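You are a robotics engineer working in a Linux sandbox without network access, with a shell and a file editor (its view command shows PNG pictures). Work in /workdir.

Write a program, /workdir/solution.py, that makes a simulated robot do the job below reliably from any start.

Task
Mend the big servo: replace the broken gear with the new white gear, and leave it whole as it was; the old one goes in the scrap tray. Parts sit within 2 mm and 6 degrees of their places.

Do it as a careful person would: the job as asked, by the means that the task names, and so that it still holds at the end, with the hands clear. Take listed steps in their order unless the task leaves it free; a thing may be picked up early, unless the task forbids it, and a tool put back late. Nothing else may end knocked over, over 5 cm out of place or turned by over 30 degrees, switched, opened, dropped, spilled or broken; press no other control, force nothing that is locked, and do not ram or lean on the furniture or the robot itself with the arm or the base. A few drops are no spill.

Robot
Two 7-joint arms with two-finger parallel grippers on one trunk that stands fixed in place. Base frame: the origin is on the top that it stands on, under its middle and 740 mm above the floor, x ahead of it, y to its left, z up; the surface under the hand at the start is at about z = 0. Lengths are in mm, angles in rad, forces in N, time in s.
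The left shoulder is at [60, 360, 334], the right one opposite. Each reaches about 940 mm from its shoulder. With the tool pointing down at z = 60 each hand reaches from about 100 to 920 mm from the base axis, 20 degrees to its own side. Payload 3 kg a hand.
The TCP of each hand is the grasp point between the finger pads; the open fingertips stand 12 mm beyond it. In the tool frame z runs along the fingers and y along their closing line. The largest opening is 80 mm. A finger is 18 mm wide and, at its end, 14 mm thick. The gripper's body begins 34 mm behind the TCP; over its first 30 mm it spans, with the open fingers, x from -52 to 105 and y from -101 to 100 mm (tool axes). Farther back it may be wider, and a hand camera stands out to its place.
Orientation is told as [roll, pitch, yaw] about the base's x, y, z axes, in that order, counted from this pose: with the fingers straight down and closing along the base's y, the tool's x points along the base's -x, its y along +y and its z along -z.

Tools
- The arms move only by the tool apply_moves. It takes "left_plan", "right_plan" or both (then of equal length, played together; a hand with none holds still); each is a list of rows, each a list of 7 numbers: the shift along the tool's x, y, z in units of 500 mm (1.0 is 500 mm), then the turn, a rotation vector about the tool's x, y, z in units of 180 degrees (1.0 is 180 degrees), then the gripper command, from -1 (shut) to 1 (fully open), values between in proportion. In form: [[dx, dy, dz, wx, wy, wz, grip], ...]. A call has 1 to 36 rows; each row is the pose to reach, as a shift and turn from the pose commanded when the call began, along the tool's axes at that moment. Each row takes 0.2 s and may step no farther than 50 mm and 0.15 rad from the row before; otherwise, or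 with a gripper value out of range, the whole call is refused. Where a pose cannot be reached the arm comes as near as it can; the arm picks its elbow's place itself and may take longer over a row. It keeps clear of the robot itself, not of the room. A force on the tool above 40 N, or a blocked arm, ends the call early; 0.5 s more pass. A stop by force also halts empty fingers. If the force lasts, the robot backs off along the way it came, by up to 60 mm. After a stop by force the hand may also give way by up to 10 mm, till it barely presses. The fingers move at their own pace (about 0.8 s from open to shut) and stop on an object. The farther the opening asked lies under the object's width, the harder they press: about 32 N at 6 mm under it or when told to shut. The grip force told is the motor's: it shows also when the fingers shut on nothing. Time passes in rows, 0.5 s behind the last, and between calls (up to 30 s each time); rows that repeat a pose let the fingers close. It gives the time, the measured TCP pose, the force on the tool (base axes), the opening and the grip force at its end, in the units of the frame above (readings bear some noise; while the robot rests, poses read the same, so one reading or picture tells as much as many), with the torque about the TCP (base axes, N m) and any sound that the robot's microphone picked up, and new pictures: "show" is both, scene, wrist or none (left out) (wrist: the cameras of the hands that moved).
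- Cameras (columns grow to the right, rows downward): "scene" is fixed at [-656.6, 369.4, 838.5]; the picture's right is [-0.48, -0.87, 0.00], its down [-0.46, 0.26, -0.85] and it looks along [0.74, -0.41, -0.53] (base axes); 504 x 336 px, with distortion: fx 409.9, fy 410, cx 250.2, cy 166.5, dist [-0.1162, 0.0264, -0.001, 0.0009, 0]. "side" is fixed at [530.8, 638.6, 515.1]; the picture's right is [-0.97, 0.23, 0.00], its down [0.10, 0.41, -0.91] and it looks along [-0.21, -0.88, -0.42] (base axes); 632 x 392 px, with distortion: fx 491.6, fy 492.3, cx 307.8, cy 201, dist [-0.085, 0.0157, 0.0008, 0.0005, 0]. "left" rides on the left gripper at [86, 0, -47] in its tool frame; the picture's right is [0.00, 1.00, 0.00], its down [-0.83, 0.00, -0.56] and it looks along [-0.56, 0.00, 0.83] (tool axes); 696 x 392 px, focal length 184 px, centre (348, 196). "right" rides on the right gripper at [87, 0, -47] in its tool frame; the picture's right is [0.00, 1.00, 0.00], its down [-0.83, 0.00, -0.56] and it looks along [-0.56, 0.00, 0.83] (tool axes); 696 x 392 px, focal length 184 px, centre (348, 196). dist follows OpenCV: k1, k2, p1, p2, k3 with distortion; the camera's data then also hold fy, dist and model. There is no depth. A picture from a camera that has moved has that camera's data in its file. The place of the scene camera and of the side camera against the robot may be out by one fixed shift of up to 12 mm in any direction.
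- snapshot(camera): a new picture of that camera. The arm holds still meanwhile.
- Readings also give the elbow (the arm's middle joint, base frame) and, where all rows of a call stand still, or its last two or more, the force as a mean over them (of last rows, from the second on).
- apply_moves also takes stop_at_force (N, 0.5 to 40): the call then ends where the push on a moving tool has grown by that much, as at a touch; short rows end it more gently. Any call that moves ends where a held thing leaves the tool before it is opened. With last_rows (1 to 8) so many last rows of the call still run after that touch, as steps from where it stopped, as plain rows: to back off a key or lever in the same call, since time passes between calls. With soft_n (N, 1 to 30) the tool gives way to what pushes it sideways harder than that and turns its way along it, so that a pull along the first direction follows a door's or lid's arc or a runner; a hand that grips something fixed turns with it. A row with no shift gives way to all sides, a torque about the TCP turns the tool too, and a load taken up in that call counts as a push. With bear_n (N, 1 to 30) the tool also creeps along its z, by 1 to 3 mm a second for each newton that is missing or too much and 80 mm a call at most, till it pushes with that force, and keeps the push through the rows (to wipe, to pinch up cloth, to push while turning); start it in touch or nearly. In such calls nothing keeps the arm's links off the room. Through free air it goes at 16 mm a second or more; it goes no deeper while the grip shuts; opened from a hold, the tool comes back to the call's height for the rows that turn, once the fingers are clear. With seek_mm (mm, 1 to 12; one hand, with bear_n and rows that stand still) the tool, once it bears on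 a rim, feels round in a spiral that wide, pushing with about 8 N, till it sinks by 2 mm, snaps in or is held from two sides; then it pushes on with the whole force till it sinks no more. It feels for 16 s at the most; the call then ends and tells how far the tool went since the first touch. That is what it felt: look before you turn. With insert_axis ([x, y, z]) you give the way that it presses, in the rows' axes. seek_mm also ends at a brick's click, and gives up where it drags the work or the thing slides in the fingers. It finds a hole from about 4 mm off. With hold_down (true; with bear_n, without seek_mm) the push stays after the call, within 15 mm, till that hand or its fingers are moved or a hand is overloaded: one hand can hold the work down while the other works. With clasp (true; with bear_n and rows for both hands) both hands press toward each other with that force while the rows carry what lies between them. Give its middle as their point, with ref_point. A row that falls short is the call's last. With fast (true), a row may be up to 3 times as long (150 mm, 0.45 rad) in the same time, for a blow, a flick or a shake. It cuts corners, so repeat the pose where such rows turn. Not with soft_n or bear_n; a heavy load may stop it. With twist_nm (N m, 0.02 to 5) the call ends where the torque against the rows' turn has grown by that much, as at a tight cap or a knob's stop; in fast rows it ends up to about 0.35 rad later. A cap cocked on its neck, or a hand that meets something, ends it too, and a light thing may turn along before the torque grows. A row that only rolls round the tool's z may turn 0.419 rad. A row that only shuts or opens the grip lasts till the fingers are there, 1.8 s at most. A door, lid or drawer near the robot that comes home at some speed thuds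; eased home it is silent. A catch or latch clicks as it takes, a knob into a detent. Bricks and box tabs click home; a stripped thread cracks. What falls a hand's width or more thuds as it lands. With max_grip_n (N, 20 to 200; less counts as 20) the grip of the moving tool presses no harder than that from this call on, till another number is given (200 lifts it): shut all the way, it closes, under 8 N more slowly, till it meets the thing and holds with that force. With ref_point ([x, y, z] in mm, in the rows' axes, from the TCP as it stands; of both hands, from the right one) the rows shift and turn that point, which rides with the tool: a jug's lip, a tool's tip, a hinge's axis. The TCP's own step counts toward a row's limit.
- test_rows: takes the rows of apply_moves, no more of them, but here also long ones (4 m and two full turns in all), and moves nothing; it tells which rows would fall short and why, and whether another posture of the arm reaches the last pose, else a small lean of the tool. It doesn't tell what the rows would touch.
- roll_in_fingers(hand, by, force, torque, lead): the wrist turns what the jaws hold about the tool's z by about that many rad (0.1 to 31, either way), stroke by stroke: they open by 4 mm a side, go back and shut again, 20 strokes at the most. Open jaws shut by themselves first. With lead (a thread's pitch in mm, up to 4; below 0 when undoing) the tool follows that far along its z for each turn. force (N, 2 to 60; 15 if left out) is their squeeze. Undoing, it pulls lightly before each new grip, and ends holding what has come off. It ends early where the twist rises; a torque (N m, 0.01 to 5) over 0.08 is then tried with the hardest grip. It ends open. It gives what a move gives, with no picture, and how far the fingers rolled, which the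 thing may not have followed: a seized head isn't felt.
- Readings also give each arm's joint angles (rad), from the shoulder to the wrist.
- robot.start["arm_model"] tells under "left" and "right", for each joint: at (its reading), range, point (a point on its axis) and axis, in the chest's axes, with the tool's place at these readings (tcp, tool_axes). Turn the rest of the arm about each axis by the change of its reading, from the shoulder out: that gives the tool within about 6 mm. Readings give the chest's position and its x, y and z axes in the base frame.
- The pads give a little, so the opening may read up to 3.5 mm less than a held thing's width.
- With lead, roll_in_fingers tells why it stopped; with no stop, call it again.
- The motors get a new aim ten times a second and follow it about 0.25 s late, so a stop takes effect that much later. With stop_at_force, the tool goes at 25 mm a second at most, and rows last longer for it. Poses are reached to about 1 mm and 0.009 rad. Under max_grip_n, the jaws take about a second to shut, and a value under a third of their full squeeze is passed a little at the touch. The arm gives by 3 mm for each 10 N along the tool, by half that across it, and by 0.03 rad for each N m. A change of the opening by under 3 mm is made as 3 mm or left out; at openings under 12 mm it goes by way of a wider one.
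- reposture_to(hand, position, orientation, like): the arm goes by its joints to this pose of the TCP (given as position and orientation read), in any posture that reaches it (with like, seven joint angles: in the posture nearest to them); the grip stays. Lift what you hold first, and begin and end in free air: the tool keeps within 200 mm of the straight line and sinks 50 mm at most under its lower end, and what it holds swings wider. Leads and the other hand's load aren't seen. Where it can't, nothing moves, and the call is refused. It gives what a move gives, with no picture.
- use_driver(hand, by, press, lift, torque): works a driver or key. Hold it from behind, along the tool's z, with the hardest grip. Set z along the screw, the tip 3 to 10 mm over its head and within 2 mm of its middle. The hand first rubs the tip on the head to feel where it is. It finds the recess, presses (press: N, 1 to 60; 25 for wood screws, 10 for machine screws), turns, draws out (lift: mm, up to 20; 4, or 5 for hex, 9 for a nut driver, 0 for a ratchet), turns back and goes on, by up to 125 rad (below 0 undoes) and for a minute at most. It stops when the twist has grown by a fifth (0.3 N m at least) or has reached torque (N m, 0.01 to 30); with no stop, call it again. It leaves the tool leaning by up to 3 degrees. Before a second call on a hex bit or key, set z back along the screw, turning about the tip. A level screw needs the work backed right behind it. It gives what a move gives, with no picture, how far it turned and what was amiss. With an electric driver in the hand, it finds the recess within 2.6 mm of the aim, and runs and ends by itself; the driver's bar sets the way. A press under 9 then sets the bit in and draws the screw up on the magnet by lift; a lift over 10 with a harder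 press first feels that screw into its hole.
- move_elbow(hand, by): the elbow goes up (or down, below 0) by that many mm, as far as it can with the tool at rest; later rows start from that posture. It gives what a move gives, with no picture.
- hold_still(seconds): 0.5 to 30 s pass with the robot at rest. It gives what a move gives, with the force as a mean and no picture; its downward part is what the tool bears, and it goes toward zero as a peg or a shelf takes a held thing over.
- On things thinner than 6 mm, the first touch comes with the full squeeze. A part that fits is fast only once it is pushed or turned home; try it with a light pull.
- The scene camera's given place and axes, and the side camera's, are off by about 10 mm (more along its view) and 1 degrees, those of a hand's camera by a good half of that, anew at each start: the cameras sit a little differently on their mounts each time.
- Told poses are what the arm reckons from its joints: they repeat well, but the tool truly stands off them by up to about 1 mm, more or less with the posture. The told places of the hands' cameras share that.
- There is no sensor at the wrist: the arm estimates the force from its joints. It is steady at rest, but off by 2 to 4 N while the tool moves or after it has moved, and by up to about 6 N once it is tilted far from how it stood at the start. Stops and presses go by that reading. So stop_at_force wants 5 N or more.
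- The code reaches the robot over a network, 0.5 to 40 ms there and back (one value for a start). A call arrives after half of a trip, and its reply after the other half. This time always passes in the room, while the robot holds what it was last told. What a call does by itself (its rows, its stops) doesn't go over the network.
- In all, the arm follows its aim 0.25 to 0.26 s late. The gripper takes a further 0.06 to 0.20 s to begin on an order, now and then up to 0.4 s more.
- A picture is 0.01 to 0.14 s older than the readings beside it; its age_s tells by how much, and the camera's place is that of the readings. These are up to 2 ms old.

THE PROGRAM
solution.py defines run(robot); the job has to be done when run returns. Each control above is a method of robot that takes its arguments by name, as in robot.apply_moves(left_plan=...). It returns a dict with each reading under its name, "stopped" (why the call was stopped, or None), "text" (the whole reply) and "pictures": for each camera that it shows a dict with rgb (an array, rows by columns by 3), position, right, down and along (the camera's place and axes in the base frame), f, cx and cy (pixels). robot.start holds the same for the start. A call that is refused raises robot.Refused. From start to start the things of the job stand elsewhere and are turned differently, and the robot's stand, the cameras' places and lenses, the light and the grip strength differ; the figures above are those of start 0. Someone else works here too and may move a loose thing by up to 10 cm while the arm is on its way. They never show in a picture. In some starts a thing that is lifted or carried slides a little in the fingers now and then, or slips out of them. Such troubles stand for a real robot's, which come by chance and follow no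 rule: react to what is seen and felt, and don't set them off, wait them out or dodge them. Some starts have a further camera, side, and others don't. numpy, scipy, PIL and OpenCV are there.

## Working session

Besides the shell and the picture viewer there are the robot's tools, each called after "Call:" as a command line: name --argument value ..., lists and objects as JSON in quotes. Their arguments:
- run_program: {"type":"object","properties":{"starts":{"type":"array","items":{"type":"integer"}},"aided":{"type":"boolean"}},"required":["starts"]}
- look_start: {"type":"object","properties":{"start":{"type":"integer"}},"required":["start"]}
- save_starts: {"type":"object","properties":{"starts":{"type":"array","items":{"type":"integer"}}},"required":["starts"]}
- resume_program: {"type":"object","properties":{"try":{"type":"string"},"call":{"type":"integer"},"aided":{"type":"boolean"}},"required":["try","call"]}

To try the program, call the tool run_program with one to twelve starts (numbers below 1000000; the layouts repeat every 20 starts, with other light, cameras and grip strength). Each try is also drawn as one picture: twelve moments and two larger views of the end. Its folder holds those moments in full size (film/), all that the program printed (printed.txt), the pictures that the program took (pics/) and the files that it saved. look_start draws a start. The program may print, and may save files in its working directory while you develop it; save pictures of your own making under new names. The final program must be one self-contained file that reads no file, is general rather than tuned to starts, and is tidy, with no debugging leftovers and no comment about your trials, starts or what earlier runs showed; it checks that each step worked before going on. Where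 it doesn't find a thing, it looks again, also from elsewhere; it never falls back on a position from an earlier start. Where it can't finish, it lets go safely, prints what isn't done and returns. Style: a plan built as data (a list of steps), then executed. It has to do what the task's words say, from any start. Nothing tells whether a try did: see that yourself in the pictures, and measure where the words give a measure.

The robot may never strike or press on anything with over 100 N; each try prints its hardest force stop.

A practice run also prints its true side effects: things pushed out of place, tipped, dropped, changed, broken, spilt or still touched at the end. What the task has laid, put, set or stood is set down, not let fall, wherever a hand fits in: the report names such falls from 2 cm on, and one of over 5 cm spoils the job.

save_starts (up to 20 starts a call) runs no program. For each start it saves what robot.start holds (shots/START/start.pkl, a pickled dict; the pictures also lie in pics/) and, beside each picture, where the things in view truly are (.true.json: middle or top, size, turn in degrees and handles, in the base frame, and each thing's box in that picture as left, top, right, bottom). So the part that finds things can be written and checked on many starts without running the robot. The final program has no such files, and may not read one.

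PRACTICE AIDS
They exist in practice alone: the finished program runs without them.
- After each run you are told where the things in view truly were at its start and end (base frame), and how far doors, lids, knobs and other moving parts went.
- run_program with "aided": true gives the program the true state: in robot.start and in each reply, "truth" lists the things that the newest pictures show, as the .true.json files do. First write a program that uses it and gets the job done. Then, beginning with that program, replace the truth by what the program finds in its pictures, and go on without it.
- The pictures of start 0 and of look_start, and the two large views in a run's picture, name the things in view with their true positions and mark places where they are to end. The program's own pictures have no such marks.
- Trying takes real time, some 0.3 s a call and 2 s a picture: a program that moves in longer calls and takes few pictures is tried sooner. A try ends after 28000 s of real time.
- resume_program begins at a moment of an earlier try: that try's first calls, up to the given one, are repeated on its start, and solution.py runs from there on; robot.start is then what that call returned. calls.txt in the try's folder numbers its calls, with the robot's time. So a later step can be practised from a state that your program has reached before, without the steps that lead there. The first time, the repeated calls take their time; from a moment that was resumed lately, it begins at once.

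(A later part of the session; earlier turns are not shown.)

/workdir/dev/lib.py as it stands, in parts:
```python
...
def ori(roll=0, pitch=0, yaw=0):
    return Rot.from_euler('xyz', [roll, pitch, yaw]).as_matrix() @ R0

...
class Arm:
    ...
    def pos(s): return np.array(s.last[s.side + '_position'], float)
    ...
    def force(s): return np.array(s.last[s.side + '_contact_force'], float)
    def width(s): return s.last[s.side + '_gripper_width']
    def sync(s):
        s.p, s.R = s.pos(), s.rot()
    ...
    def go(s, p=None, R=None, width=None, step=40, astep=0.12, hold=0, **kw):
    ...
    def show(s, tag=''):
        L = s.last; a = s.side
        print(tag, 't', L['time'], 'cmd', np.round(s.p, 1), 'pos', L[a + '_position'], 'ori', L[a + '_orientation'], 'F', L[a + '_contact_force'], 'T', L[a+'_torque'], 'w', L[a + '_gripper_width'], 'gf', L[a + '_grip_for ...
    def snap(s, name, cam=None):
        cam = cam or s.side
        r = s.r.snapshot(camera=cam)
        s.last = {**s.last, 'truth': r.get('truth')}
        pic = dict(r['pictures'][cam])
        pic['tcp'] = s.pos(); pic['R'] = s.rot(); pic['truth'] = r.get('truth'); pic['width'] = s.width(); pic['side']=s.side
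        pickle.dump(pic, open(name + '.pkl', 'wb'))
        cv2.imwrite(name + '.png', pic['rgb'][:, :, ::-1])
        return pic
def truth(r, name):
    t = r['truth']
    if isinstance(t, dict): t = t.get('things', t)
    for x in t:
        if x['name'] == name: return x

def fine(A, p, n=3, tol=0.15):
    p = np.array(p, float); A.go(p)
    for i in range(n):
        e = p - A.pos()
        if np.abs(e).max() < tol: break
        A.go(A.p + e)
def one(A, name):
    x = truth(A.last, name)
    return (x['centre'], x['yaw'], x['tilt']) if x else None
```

Call:
resume_program --try "006_start1" --call 46 --aided true

```text
start 1: the program ran to its end; ended at 290 s after 225 calls; force stops 0; side effects: servo case is still touched; picture: runs/011_start1/film.png
truly, at the start (base frame, mm): white gear middle [263.0, 184.0, 11.0], turned -80.0 degrees; gear cover middle [253.0, 50.0, 63.0], turned -90.0 degrees; servo disc middle [253.0, 33.0, 84.0], turned -90.0 degrees; scrap tray top [257.0, -77.0, 4.0], turned 177.0 degrees; servo leaflet middle [539.0, 26.0, 133.0], turned -98.0 degrees; number six rib middle [487.0, 483.0, 18.0], turned -180.0 degrees; number three rib middle [454.0, 476.0, 18.0], turned -180.0 degrees; number eight rib middle [421.0, 487.0, 18.0], turned -180.0 degrees; number one rib middle [388.0, 472.0, 18.0], turned -180.0 degrees; number five rib middle [355.0, 481.0, 18.0], turned -180.0 degrees; scrap tray middle [257.0, -77.0, 10.0], turned 177.0 degrees; number nine rib middle [322.0, 490.0, 18.0], turned -180.0 degrees; number two rib middle [289.0, 474.0, 18.0], turned -180.0 degrees
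truly, at the end (base frame, mm): black gear middle [253.0, 52.0, 53.0], turned -90.0 degrees; white gear middle [263.0, 184.0, 11.0], turned -80.0 degrees; brass gear middle [253.0, 52.0, 63.0], turned -90.0 degrees; output gear middle [253.0, 33.0, 74.0], turned -89.0 degrees; ball bearing middle [253.0, 33.0, 70.0], turned -89.0 degrees; gear cover middle [256.0, 49.0, 104.0], turned -90.0 degrees; servo disc middle [170.0, -17.0, 5.0], turned -90.0 degrees; broken gear middle [253.0, 33.0, 58.0], turned -89.0 degrees; scrap tray top [257.0, -77.0, 4.0], turned 177.0 degrees; scrap tray middle [257.0, -77.0, 10.0], turned 177.0 degrees; servo leaflet middle [539.0, 26.0, 133.0], turned -98.0 degrees; number three rib middle [454.0, 476.0, 18.0], turned -180.0 degrees; number six rib middle [487.0, 483.0, 18.0], turned -180.0 degrees; number eight rib middle [421.0, 487.0, 18.0], turned -180.0 degrees; number one rib middle [388.0, 472.0, 18.0], turned -180.0 degrees; number five rib middle [355.0, 481.0, 18.0], turned -180.0 degrees
0 0 0 start [ 0.  -0.1] | 79: [ 0.4 -0.2] 78.6 0.3 | 76: [0.5 0.1] 75.8 -1.6 | 74: [ 0.4 -0.3] 73.8 -0.3 | 72: [0.2 0.4] 72.1 0.6 | 70: [0.2 0.4] 72.1 4.9 | 68: [0.2 0.4] 72.0 10.7  ([253.0, 51.0, 64.0], -90.0, 0) ([253.0, 33.0, 74.0], -90.0, 0)
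1 0 0 start [ 1.6 -0.2] | 88: [ 1.5 -0.2] 89.2 4.1 | 85: [ 1.4 -0.1] 88.4 9.9 | 82: [1.8 0.7] 87.8 13.4  ([255.0, 51.0, 79.0], -90.0, 1) ([251.0, 33.0, 75.0], -92.0, 14)
-1 0 0 start [-0.5 -0.2] | 79: [-0.6 -0.4] 79.0 0.2 | 76: [-0.6 -0.6] 75.6 1.1 | 74: [-0.3 -0.3] 73.9 -0.5 | 72: [-0.1 -0.4] 72.5 -0.7 | 70: [-0.1 -0.3] 72.2 3.5 | 68: [0.1 0.2] 72.0 8.8  ([253.0, 50.0, 64.0], -90.0, 0) ([253.0, 33.0, 74.0], -91.0, 0)
0 1 0 start [0.3 1.3] | 85: [0.3 1.4] 88.2 7.2 | 82: [0.7 2.4] 86.3 10.1  ([254.0, 52.0, 78.0], -90.0, 3) ([253.0, 31.0, 75.0], -90.0, 12)
0 -1 0 start [ 0.3 -0.7] | 79: [ 0.3 -1.2] 78.6 0.4 | 76: [ 0.  -1.1] 76.3 0.2 | 74: [ 0.3 -0.7] 75.9 5.7 | 72: [0.2 0.7] 73.1 -0.5 | 70: [0.4 0.6] 72.1 6.6 | 68: [0.4 0.6] 71.7 12.2  ([253.0, 50.0, 64.0], -90.0, 2) ([253.0, 33.0, 74.0], -90.0, 0)
2 0 0 start [1.6 0.5] | 85: [2.1 0.4] 87.8 6.8 | 82: [2.1 1.2] 87.2 12.0  ([255.0, 51.0, 79.0], -90.0, 3) ([251.0, 34.0, 75.0], -92.0, 12)
-2 0 0 start [-1.4 -0.4] | 85: [-1.3 -0.7] 87.7 9.4 | 82: [-1.1  0. ] 87.2 12.9  ([252.0, 50.0, 79.0], -90.0, 3) ([255.0, 33.0, 75.0], -87.0, 12)
0 2 0 start [0.  2.1] | 79: [0.7 1.3] 78.5 0.5 | 76: [0.1 1.8] 76.4 -0.5 | 74: [0.1 1.6] 73.9 5.3 | 72: [0.2 1.6] 73.7 6.3 | 70: [0.2 1.6] 73.6 11.4  ([253.0, 51.0, 66.0], -90.0, 3) ([253.0, 33.0, 74.0], -91.0, 1)
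0 -2 0 start [ 0.7 -2.3] | 79: [ 0.8 -2.4] 79.0 -0.6 | 76: [ 0.1 -2. ] 76.0 -0.9 | 74: [ 0.4 -1.5] 75.8 4.0 | 72: [ 0.4 -1.6] 75.7 9.4  ([254.0, 48.0, 68.0], -90.0, 2) ([253.0, 33.0, 74.0], -89.0, 0)
0 0 2 start [-0.1  0.4] | 79: [0.3 0.1] 78.4 0.1 | 76: [-0.6  0.5] 76.2 -1.5 | 74: [0.3 1.2] 74.8 2.8 | 72: [0.6 1. ] 73.2 1.8 | 70: [0.6 1. ] 73.2 6.7 | 68: [0.6 1.1] 73.1 12.5  ([254.0, 51.0, 65.0], -88.0, 3) ([253.0, 33.0, 74.0], -89.0, 0)
0 0 -4 start [ 0.1 -0.7] | 85: [-0.7 -0.2] 87.8 6.3 | 82: [-0.3  0.7] 87.2 12.7  ([253.0, 50.0, 79.0], -94.0, 3) ([255.0, 33.0, 75.0], -88.0, 12)
0 3 0 start [0. 3.] | 85: [0.6 3. ] 86.9 6.1 | 82: [0.6 3.6] 85.8 11.2  ([254.0, 53.0, 78.0], -90.0, 4) ([253.0, 31.0, 75.0], -89.0, 11)
3 0 0 start [2.7 0.1] | 85: [3.2 0. ] 87.5 7.9 | 82: [3.  0.8] 87.1 14.0  ([256.0, 50.0, 79.0], -90.0, 4) ([251.0, 34.0, 75.0], -92.0, 12)
```

```bash
cd /workdir; head -22 runs/011_start1/printed.txt | cut -c1-330
```

```text
0 0 0 start [ 0.  -0.1] | 79: [ 0.4 -0.2] 78.6 0.3 | 76: [0.5 0.1] 75.8 -1.6 | 74: [ 0.4 -0.3] 73.8 -0.3 | 72: [0.2 0.4] 72.1 0.6 | 70: [0.2 0.4] 72.1 4.9 | 68: [0.2 0.4] 72.0 10.7  ([253.0, 51.0, 64.0], -90.0, 0) ([253.0, 33.0, 74.0], -90.0, 0)
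1 0 0 start [ 1.6 -0.2] | 88: [ 1.5 -0.2] 89.2 4.1 | 85: [ 1.4 -0.1] 88.4 9.9 | 82: [1.8 0.7] 87.8 13.4  ([255.0, 51.0, 79.0], -90.0, 1) ([251.0, 33.0, 75.0], -92.0, 14)
-1 0 0 start [-0.5 -0.2] | 79: [-0.6 -0.4] 79.0 0.2 | 76: [-0.6 -0.6] 75.6 1.1 | 74: [-0.3 -0.3] 73.9 -0.5 | 72: [-0.1 -0.4] 72.5 -0.7 | 70: [-0.1 -0.3] 72.2 3.5 | 68: [0.1 0.2] 72.0 8.8  ([253.0, 50.0, 64.0], -90.0, 0) ([253.0, 33.0, 74.0], -91.0, 0)
0 1 0 start [0.3 1.3] | 85: [0.3 1.4] 88.2 7.2 | 82: [0.7 2.4] 86.3 10.1  ([254.0, 52.0, 78.0], -90.0, 3) ([253.0, 31.0, 75.0], -90.0, 12)
0 -1 0 start [ 0.3 -0.7] | 79: [ 0.3 -1.2] 78.6 0.4 | 76: [ 0.  -1.1] 76.3 0.2 | 74: [ 0.3 -0.7] 75.9 5.7 | 72: [0.2 0.7] 73.1 -0.5 | 70: [0.4 0.6] 72.1 6.6 | 68: [0.4 0.6] 71.7 12.2  ([253.0, 50.0, 64.0], -90.0, 2) ([253.0, 33.0, 74.0], -90.0, 0)
2 0 0 start [1.6 0.5] | 85: [2.1 0.4] 87.8 6.8 | 82: [2.1 1.2] 87.2 12.0  ([255.0, 51.0, 79.0], -90.0, 3) ([251.0, 34.0, 75.0], -92.0, 12)
-2 0 0 start [-1.4 -0.4] | 85: [-1.3 -0.7] 87.7 9.4 | 82: [-1.1  0. ] 87.2 12.9  ([252.0, 50.0, 79.0], -90.0, 3) ([255.0, 33.0, 75.0], -87.0, 12)
0 2 0 start [0.  2.1] | 79: [0.7 1.3] 78.5 0.5 | 76: [0.1 1.8] 76.4 -0.5 | 74: [0.1 1.6] 73.9 5.3 | 72: [0.2 1.6] 73.7 6.3 | 70: [0.2 1.6] 73.6 11.4  ([253.0, 51.0, 66.0], -90.0, 3) ([253.0, 33.0, 74.0], -91.0, 1)
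0 -2 0 start [ 0.7 -2.3] | 79: [ 0.8 -2.4] 79.0 -0.6 | 76: [ 0.1 -2. ] 76.0 -0.9 | 74: [ 0.4 -1.5] 75.8 4.0 | 72: [ 0.4 -1.6] 75.7 9.4  ([254.0, 48.0, 68.0], -90.0, 2) ([253.0, 33.0, 74.0], -89.0, 0)
0 0 2 start [-0.1  0.4] | 79: [0.3 0.1] 78.4 0.1 | 76: [-0.6  0.5] 76.2 -1.5 | 74: [0.3 1.2] 74.8 2.8 | 72: [0.6 1. ] 73.2 1.8 | 70: [0.6 1. ] 73.2 6.7 | 68: [0.6 1.1] 73.1 12.5  ([254.0, 51.0, 65.0], -88.0, 3) ([253.0, 33.0, 74.0], -89.0, 0)
0 0 -4 start [ 0.1 -0.7] | 85: [-0.7 -0.2] 87.8 6.3 | 82: [-0.3  0.7] 87.2 12.7  ([253.0, 50.0, 79.0], -94.0, 3) ([255.0, 33.0, 75.0], -88.0, 12)
0 3 0 start [0. 3.] | 85: [0.6 3. ] 86.9 6.1 | 82: [0.6 3.6] 85.8 11.2  ([254.0, 53.0, 78.0], -90.0, 4) ([253.0, 31.0, 75.0], -89.0, 11)
3 0 0 start [2.7 0.1] | 85: [3.2 0. ] 87.5 7.9 | 82: [3.  0.8] 87.1 14.0  ([256.0, 50.0, 79.0], -90.0, 4) ([251.0, 34.0, 75.0], -92.0, 12)
```

```bash
cd /workdir; cat > dev/e9.py <<'EOF'
def run(robot):
    A = Arm(robot, 'right'); A.grip = -1
    c = np.array([253.1, 50.8])
    A.go([*c, 112], step=10); fine(A, [*c, 105]); A.go([*A.p[:2], 74], step=1.5)
    for z in range(72, 60, -1):
        A.go([A.p[0], A.p[1], z], step=1); A.show()
        if 'click' in A.last['text']: break
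    A.snap('x'); print(one(A, 'gear cover'))
    A.go([*A.p[:2], 71.5]); A.go(width=50, hold=1); A.go([*c, 130]); A.snap('x'); print(one(A, 'gear cover'), one(A, 'output gear'))
    g = [170, -17]
    for k in range(3):
        A.go([*g, 130], ori(0, 0, math.pi / 2), width=50); A.go([*g, 60]); A.snap('x'); c = one(A, 'servo disc')[0]; print(c)
        if np.hypot(c[0] - g[0], c[1] - g[1]) < 2: break
        g = c[:2]; A.go([*A.p[:2], 130])
    A.go([*g, 30]); A.go([g[0], g[1] - 0.5, 13.5], step=2); A.show('at')
    A.go(width=0, max_grip_n=30, hold=1); A.show('grip'); assert A.width() > 20
    A.go([*g, 130]); c = np.array([252.7, 32.8]); A.go([*c, 130]); A.go([*c, 105]); A.snap('x'); print(one(A, 'servo disc'))
    for dx, dy, da in [(0, 0, 0), (1, 0, 0), (-1, 0, 0), (0, 1, 0), (0, -1, 0), (2, 0, 0), (-2, 0, 0), (0, 2, 0), (0, -2, 0), (0, 0, 9), (0, 0, 0)]:
        A.go([c[0] + dx, c[1] + dy, 103], ori(0, 0, math.pi / 2 + math.radians(da)))
        fine(A, [c[0] + dx, c[1] + dy, 103]); p0 = A.pos(); f0 = A.force()
        out = f'{dx} {dy} {da} start {np.round(p0[:2] - c, 1)} '
        for z in (100, 98, 96, 94, 92, 90, 88, 86, 84, 82):
            A.go([A.p[0], A.p[1], z], step=1)
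            if z < 95 or A.pos()[2] - z > 1: out += f'| {z}: {np.round(A.pos()[:2] - c, 1)} {A.pos()[2]} {A.force()[2]} '
            if A.pos()[2] - z > 2.5 and A.pos()[2] > 95.5 or 'click' in A.last['text']: break
        A.snap('x'); print(out, one(A, 'servo disc'), one(A, 'output gear'))
        A.go([A.p[0], A.p[1], 103], step=3)
EOF
cat dev/lib.py dev/e9.py > solution.py
```

```text
(no output)
```

Call:
resume_program --try "006_start1" --call 46 --aided true

```text
start 1: the program crashed; ended at 57 s after 16 calls; force stops 0; side effects: servo case is still touched; picture: runs/012_start1/film.png
truly, at the start (base frame, mm): white gear middle [263.0, 184.0, 11.0], turned -80.0 degrees; gear cover middle [253.0, 50.0, 63.0], turned -90.0 degrees; servo disc middle [253.0, 33.0, 84.0], turned -90.0 degrees; scrap tray top [257.0, -77.0, 4.0], turned 177.0 degrees; servo leaflet middle [539.0, 26.0, 133.0], turned -98.0 degrees; number six rib middle [487.0, 483.0, 18.0], turned -180.0 degrees; number three rib middle [454.0, 476.0, 18.0], turned -180.0 degrees; number eight rib middle [421.0, 487.0, 18.0], turned -180.0 degrees; number one rib middle [388.0, 472.0, 18.0], turned -180.0 degrees; number five rib middle [355.0, 481.0, 18.0], turned -180.0 degrees; scrap tray middle [257.0, -77.0, 10.0], turned 177.0 degrees; number nine rib middle [322.0, 490.0, 18.0], turned -180.0 degrees; number two rib middle [289.0, 474.0, 18.0], turned -180.0 degrees
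truly, at the end (base frame, mm): black gear middle [253.0, 52.0, 53.0], turned -90.0 degrees; white gear middle [263.0, 184.0, 11.0], turned -80.0 degrees; brass gear middle [253.0, 52.0, 63.0], turned -90.0 degrees; output gear middle [253.0, 33.0, 74.0], turned -90.0 degrees; ball bearing middle [253.0, 33.0, 70.0], turned -90.0 degrees; gear cover middle [253.0, 50.0, 63.0], turned -90.0 degrees; servo disc middle [170.0, -17.0, 5.0], turned -90.0 degrees; scrap tray top [257.0, -77.0, 4.0], turned 177.0 degrees; scrap tray middle [257.0, -77.0, 10.0], turned 177.0 degrees; servo leaflet middle [539.0, 26.0, 133.0], turned -98.0 degrees; number three rib middle [454.0, 476.0, 18.0], turned -180.0 degrees; number six rib middle [487.0, 483.0, 18.0], turned -180.0 degrees; number eight rib middle [421.0, 487.0, 18.0], turned -180.0 degrees; number one rib middle [388.0, 472.0, 18.0], turned -180.0 degrees; number five rib middle [355.0, 481.0, 18.0], turned -180.0 degrees; number nine rib middle [322.0, 490.0, 18.0], turned -180.0 degrees
d [252.2  51.   70. ] pos [253.0, 51.3, 72.1] ori [0.002, 0.002, 1.571] F [-1.7, 1.7, 6.9] T [-0.46, -0.13, 0.11] w 31.7 gf 31.4
 t 52.7 cmd [252.2  51.   69. ] pos [253.0, 51.3, 72.0] ori [0.002, 0.002, 1.571] F [-2.4, 0.4, 10.0] T [-0.48, -0.12, 0.11] w 31.7 gf 30.9
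 t 53.4 cmd [252.2  51.   68. ] pos [253.0, 51.3, 72.0] ori [0.002, 0.002, 1.571] F [-2.9, -0.6, 13.1] T [-0.5, -0.1, 0.1] w 31.7 gf 31.2
 t 54.1 cmd [252.2  51.   67. ] pos [253.1, 51.3, 72.0] ori [0.002, 0.002, 1.571] F [-3.3, -1.5, 15.9] T [-0.51, -0.09, 0.1] w 31.7 gf 30.8
 t 54.8 cmd [252.2  51.   66. ] pos [253.1, 51.4, 71.9] ori [0.002, 0.002, 1.571] F [-3.8, -2.6, 18.9] T [-0.52, -0.07, 0.1] w 31.7 gf 30.7
 t 55.5 cmd [252.2  51.   65. ] pos [253.2, 51.4, 71.9] ori [0.002, 0.004, 1.571] F [-4.2, -3.4, 21.7] T [-0.56, -0.06, 0.1] w 31.7 gf 30.9
   >> heard: snap
 t 56.2 cmd [252.2  51.   64. ] pos [253.0, 50.7, 71.0] ori [0.002, 0.002, 1.571] F [-3.1, -5.4, 20.0] T [-0.3, -0.25, 0.13] w 31.7 gf 30.8
Traceback (most recent call last):
  File "solution.py", line 82, in run
    A.go([A.p[0], A.p[1], z], step=1); A.show()
    ~~~~^^^^^^^^^^^^^^^^^^^^^^^^^^^^^
  File "solution.py", line 48, in go
    if np.linalg.norm(s.p - s.pos()) > 8 and not ('bear_n' in kw or 'soft_n' in kw): raise RuntimeError('short ' + s.last['text'])
                                                                                     ^^^^^^^^^^^^^^^^^^^^^^^^^^^^^^^^^^^^^^^^^^^^^
RuntimeError: short time: 56.9
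left_position: [480.6, 399.5, 380.5]
left_orientation: [0.0, 0.0, 0.0]
left_contact_force: [0.6, 1.0, -0.8]
left_torque: [-0.29, -0.05, -0.08]
left_gripper_width: 80.1
left_grip_force: 0.0
left_joint angles: [-0.009, -0.417, -0.075, 2.375, -0.033, 1.183, -0.065]
left_elbow: [7.0, 366.1, 656.0]
right_position: [253.0, 50.7, 71.0]
right_orientation: [0.0, 0.002, 1.571]
right_contact_force: [-3.6, -6.6, 23.8]
right_torque: [-0.3, -0.23, 0.12]
right_gripper_width: 31.7
right_grip_force: 31.1
right_joint angles: [0.649, 0.309, 0.419, 2.527, -0.365, 0.354, -0.175]
right_elbow: [172.9, -232.0, 612.0]
right joints allow a turn about the tool's z of: [3.142, -4.014]
chest position: [-0.1, 0.1, 333.8]
chest axes: [[1.0, 0.0, 0.0002], [0.0, 1.0, 0.0], [-0.0002, 0.0, 1.0]]
stops so far: 1, the hardest at 40 N
```

```bash
cd /workdir; head -18 runs/012_start1/printed.txt | cut -c1-150
```

```text
 t 50.5 cmd [252.2  51.   72. ] pos [252.9, 51.2, 72.1] ori [0.002, 0.002, 1.571] F [-0.8, 3.0, 3.3] T [-0.44, -0.14, 0.11] w 31.7 gf 31.3
 t 51.2 cmd [252.2  51.   71. ] pos [252.9, 51.2, 72.1] ori [0.002, 0.002, 1.571] F [-1.4, 2.6, 4.2] T [-0.45, -0.14, 0.1] w 31.7 gf 30.5
 t 51.9 cmd [252.2  51.   70. ] pos [253.0, 51.3, 72.1] ori [0.002, 0.002, 1.571] F [-1.7, 1.7, 6.9] T [-0.46, -0.13, 0.11] w 31.7 gf 31.4
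 t 52.7 cmd [252.2  51.   69. ] pos [253.0, 51.3, 72.0] ori [0.002, 0.002, 1.571] F [-2.4, 0.4, 10.0] T [-0.48, -0.12, 0.11] w 31.7 gf 30.9
 t 53.4 cmd [252.2  51.   68. ] pos [253.0, 51.3, 72.0] ori [0.002, 0.002, 1.571] F [-2.9, -0.6, 13.1] T [-0.5, -0.1, 0.1] w 31.7 gf 31.2
 t 54.1 cmd [252.2  51.   67. ] pos [253.1, 51.3, 72.0] ori [0.002, 0.002, 1.571] F [-3.3, -1.5, 15.9] T [-0.51, -0.09, 0.1] w 31.7 gf 30.8
 t 54.8 cmd [252.2  51.   66. ] pos [253.1, 51.4, 71.9] ori [0.002, 0.002, 1.571] F [-3.8, -2.6, 18.9] T [-0.52, -0.07, 0.1] w 31.7 gf 30.7
 t 55.5 cmd [252.2  51.   65. ] pos [253.2, 51.4, 71.9] ori [0.002, 0.004, 1.571] F [-4.2, -3.4, 21.7] T [-0.56, -0.06, 0.1] w 31.7 gf 30.9
   >> heard: snap
 t 56.2 cmd [252.2  51.   64. ] pos [253.0, 50.7, 71.0] ori [0.002, 0.002, 1.571] F [-3.1, -5.4, 20.0] T [-0.3, -0.25, 0.13] w 31.7 gf 30.8
Traceback (most recent call last):
  File "solution.py", line 82, in run
    A.go([A.p[0], A.p[1], z], step=1); A.show()
    ~~~~^^^^^^^^^^^^^^^^^^^^^^^^^^^^^
```

```bash
cd /workdir; sed -i 's/s.pos()) > 8 and/s.pos()) > 13 and/' dev/lib.py; sed -i "s/'click' in A.last/'heard' in A.last/g; s/A.go(\[A.p\[0\], A.p\[1\], z\], step=1); A.show()/A.go([A.p[0], A.p[1], z], step=1)/" dev/e9.py; cat dev/lib.py dev/e9.py > solution.py
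```

```text
(no output)
```

Call:
resume_program --try "006_start1" --call 46 --aided true

```text
start 1: the program ran to its end; ended at 200 s after 180 calls; force stops 0; side effects: servo disc is still touched; picture: runs/013_start1/film.png
truly, at the start (base frame, mm): white gear middle [263.0, 184.0, 11.0], turned -80.0 degrees; gear cover middle [253.0, 50.0, 63.0], turned -90.0 degrees; servo disc middle [253.0, 33.0, 84.0], turned -90.0 degrees; scrap tray top [257.0, -77.0, 4.0], turned 177.0 degrees; servo leaflet middle [539.0, 26.0, 133.0], turned -98.0 degrees; number six rib middle [487.0, 483.0, 18.0], turned -180.0 degrees; number three rib middle [454.0, 476.0, 18.0], turned -180.0 degrees; number eight rib middle [421.0, 487.0, 18.0], turned -180.0 degrees; number one rib middle [388.0, 472.0, 18.0], turned -180.0 degrees; number five rib middle [355.0, 481.0, 18.0], turned -180.0 degrees; scrap tray middle [257.0, -77.0, 10.0], turned 177.0 degrees; number nine rib middle [322.0, 490.0, 18.0], turned -180.0 degrees; number two rib middle [289.0, 474.0, 18.0], turned -180.0 degrees
truly, at the end (base frame, mm): black gear middle [253.0, 52.0, 53.0], turned -90.0 degrees; white gear middle [263.0, 184.0, 11.0], turned -80.0 degrees; brass gear middle [253.0, 52.0, 63.0], turned -90.0 degrees; output gear middle [253.0, 33.0, 74.0], turned -88.0 degrees; ball bearing middle [253.0, 33.0, 70.0], turned -88.0 degrees; gear cover middle [253.0, 50.0, 63.0], turned -90.0 degrees; servo disc middle [253.0, 33.0, 95.0], turned -90.0 degrees; scrap tray top [257.0, -77.0, 4.0], turned 177.0 degrees; scrap tray middle [257.0, -77.0, 10.0], turned 177.0 degrees; servo leaflet middle [539.0, 26.0, 133.0], turned -98.0 degrees; number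 three rib middle [454.0, 476.0, 18.0], turned -180.0 degrees; number six rib middle [487.0, 483.0, 18.0], turned -180.0 degrees; number eight rib middle [421.0, 487.0, 18.0], turned -180.0 degrees; number one rib middle [388.0, 472.0, 18.0], turned -180.0 degrees; number five rib middle [355.0, 481.0, 18.0], turned -180.0 degrees; number nine rib middle [322.0, 490.0, 18.0], turned -180.0 degrees
ard: snap
0 0 0 start [ 0.4 -0.1] | 94: [ 0.2 -0.1] 93.6 -0.4 | 92: [0.6 0.2] 92.7 3.1 | 90: [0.7 0.6] 92.5 9.0 | 88: [0.8 0.6] 92.3 13.9 | 86: [0.4 0.6] 91.2 18.1  ([253.0, 34.0, 84.0], -90.0, 1) ([253.0, 34.0, 74.0], -90.0, 1)
   >> heard: pop
   >> heard: snap
1 0 0 start [ 0.6 -0.3] | 94: [ 1.2 -0.5] 93.8 -1.2 | 92: [ 0.9 -0.2] 92.6 2.4 | 90: [1.  0.1] 92.4 9.6 | 88: [1.  0.6] 92.1 14.4 | 86: [0.8 0.5] 91.4 17.5  ([253.0, 33.0, 84.0], -90.0, 1) ([253.0, 33.0, 74.0], -90.0, 1)
   >> heard: pop
   >> heard: snap
-1 0 0 start [-1.  -0.1] | 94: [-0.8 -0.3] 93.5 -0.8 | 92: [-0.4 -0.1] 92.8 1.3 | 90: [-0.3  0.1] 92.6 7.7 | 88: [0.1 0.2] 91.2 13.1  ([253.0, 33.0, 84.0], -90.0, 0) ([253.0, 33.0, 74.0], -90.0, 0)
   >> heard: pop
   >> heard: snap
0 1 0 start [-0.3  0.8] | 94: [-0.3  0.8] 93.4 -0.4 | 92: [0.  0.5] 92.7 2.8 | 90: [0.1 0.7] 92.5 9.8 | 88: [0.3 1.1] 92.5 16.1 | 86: [0.2 1.1] 91.3 15.9  ([253.0, 34.0, 84.0], -90.0, 2) ([253.0, 34.0, 74.0], -89.0, 2)
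   >> heard: pop
   >> heard: snap
0 -1 0 start [ 0.  -0.8] | 94: [ 0.1 -0.6] 93.8 0.3 | 92: [ 0.5 -0.4] 92.6 1.5 | 90: [ 0.4 -0.5] 92.5 8.8 | 88: [ 0.2 -0.1] 91.3 9.3  ([253.0, 33.0, 84.0], -90.0, 0) ([253.0, 33.0, 74.0], -89.0, 0)
   >> heard: pop
   >> heard: snap
2 0 0 start [ 1.9 -0.1] | 94: [1.7 0.5] 93.6 0.3 | 92: [1.5 0.2] 93.1 5.1 | 90: [1.4 0. ] 92.7 8.2 | 88: [0.9 0.4] 91.4 13.2  ([254.0, 33.0, 84.0], -90.0, 1) ([253.0, 33.0, 74.0], -89.0, 1)
   >> heard: pop
   >> heard: snap
-2 0 0 start [-1.8 -0.4] | 94: [-1.2 -0.5] 94.0 2.1 | 92: [-0.7  0. ] 93.0 3.1 | 90: [-0.5  0.3] 92.5 6.8 | 88: [-0.5  0.4] 92.3 13.9 | 86: [-0.1  0.5] 91.3 17.0  ([253.0, 33.0, 84.0], -90.0, 1) ([253.0, 33.0, 74.0], -88.0, 1)
   >> heard: pop
0 2 0 start [-0.4  2.2] | 96: [-0.1  2.7] 98.1 7.6 | 94: [0.1 2.9] 97.6 9.6  ([253.0, 36.0, 90.0], -90.0, 5) ([253.0, 33.0, 74.0], -88.0, 1)
0 -2 0 start [-0.8 -1.3] | 96: [-0.2 -1.6] 98.3 7.7 | 94: [-0.2 -1.6] 97.8 13.4  ([252.0, 32.0, 91.0], -90.0, 1) ([253.0, 34.0, 74.0], -88.0, 2)
   >> heard: snap
0 0 9 start [0.4 0.3] | 94: [-0.4  0.4] 93.8 -0.3 | 92: [-0.1  0.8] 92.3 0.7 | 90: [0.  0.8] 92.1 6.8 | 88: [0.5 1.2] 92.1 13.3 | 86: [0.3 0.7] 91.0 14.4  ([253.0, 34.0, 84.0], -81.0, 1) ([253.0, 34.0, 74.0], -88.0, 1)
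   >> heard: pop
   >> heard: snap
0 0 0 start [0.6 0.2] | 94: [-0.3  0.3] 93.3 0.6 | 92: [0.  0.5] 92.3 2.8 | 90: [0.3 0.8] 92.2 9.2 | 88: [0.4 1. ] 92.1 12.5 | 86: [0.3 0.8] 91.2 14.3  ([253.0, 34.0, 84.0], -90.0, 1) ([253.0, 34.0, 74.0], -88.0, 1)
   >> heard: pop
```

```bash
cd /workdir; head -12 runs/013_start1/printed.txt | cut -c1-250
```

```text
   >> heard: snap
([253.0, 50.0, 63.0], -90.0, 0)
([253.0, 50.0, 63.0], -90.0, 0) ([253.0, 33.0, 74.0], -90.0, 0)
[170.0, -17.0, 5.0]
at t 63.6 cmd [170.  -17.5  13.5] pos [170.2, -17.4, 12.9] ori [0.002, 0.0, 1.571] F [-1.5, 1.6, -1.4] T [-0.17, -0.17, 0.18] w 49.7 gf 0.0
grip t 65.0 cmd [170.  -17.5  13.5] pos [170.2, -17.4, 12.9] ori [0.002, 0.0, 1.571] F [-1.4, 1.6, -1.5] T [-0.17, -0.16, 0.18] w 33.3 gf 31.2
([253.0, 33.0, 97.0], -90.0, 0)
   >> heard: snap
0 0 0 start [ 0.4 -0.1] | 94: [ 0.2 -0.1] 93.6 -0.4 | 92: [0.6 0.2] 92.7 3.1 | 90: [0.7 0.6] 92.5 9.0 | 88: [0.8 0.6] 92.3 13.9 | 86: [0.4 0.6] 91.2 18.1  ([253.0, 34.0, 84.0], -90.0, 1) ([253.0, 34.0, 74.0], -90.0, 1)
   >> heard: pop
   >> heard: snap
1 0 0 start [ 0.6 -0.3] | 94: [ 1.2 -0.5] 93.8 -1.2 | 92: [ 0.9 -0.2] 92.6 2.4 | 90: [1.  0.1] 92.4 9.6 | 88: [1.  0.6] 92.1 14.4 | 86: [0.8 0.5] 91.4 17.5  ([253.0, 33.0, 84.0], -90.0, 1) ([253.0, 33.0, 74.0], -90.0, 1)
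```

```bash
cd /workdir
cat > dev/s1.py <<'EOF'
def run(robot):
    L = Arm(robot, 'left'); A = Arm(robot, 'right')
    d = np.array(truth(robot.start, 'servo disc')['centre']); g = np.array(truth(robot.start, 'white gear')['centre'])
    pickle.dump(robot.start['truth'], open('truth.pkl', 'wb'))
    L.go([*L.p[:2], 400]); A.go([*A.p[:2], 400]); L.go([430, 430, 400])
    Y = lambda a: ori(0, 0, math.radians(a))
    A.go([330, -170, 380], Y(0))
    A.go([260, -120, 290], Y(0)); A.snap('ov0')
    A.go([260, 110, 290], Y(0)); A.snap('ov1')
    A.go([290, 0, 290], Y(90)); A.snap('ov2')
    def above(t, yaw, z, f=1.0, side=0):
        R = Y(yaw); p = np.array([t[0], t[1], z]) - R[:, 0] * 87 * f - R[:, 1] * side
        A.go(p, R)
    A.go([*d[:2], 150], Y(90))
    k = 0
    for yaw, z, f, sd in [(90, 125, 1, 0), (90, 108, 0, 0), (90, 115, 0.5, 40), (150, 108, 0, 0), (150, 125, 1, 0), (90, 115, 0.5, -40), (20, 108, 0, 0), (20, 125, 0.6, 0), (90, 170, 1, 0)]:
        above(d, yaw, z, f, sd); A.snap(f'cal{k}'); k += 1
    A.go([d[0] + 10, d[1] + 200, 150], Y(90)); A.snap('mat0')
    try:
        above(g, 90, 110); A.snap('g0')
    except RuntimeError as e:
        print(e); A.sync()
    A.go([*g[:2], 50], Y(90)); A.snap('g1'); print(one(A, 'white gear'))
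    A.go([*g[:2], 150])
EOF
sed -i "s/        cv2.imwrite(name + '.png', pic\['rgb'\]\[:, :, ::-1\])//" dev/lib.py
cat dev/lib.py dev/s1.py > solution.py
```

```text
(no output)
```

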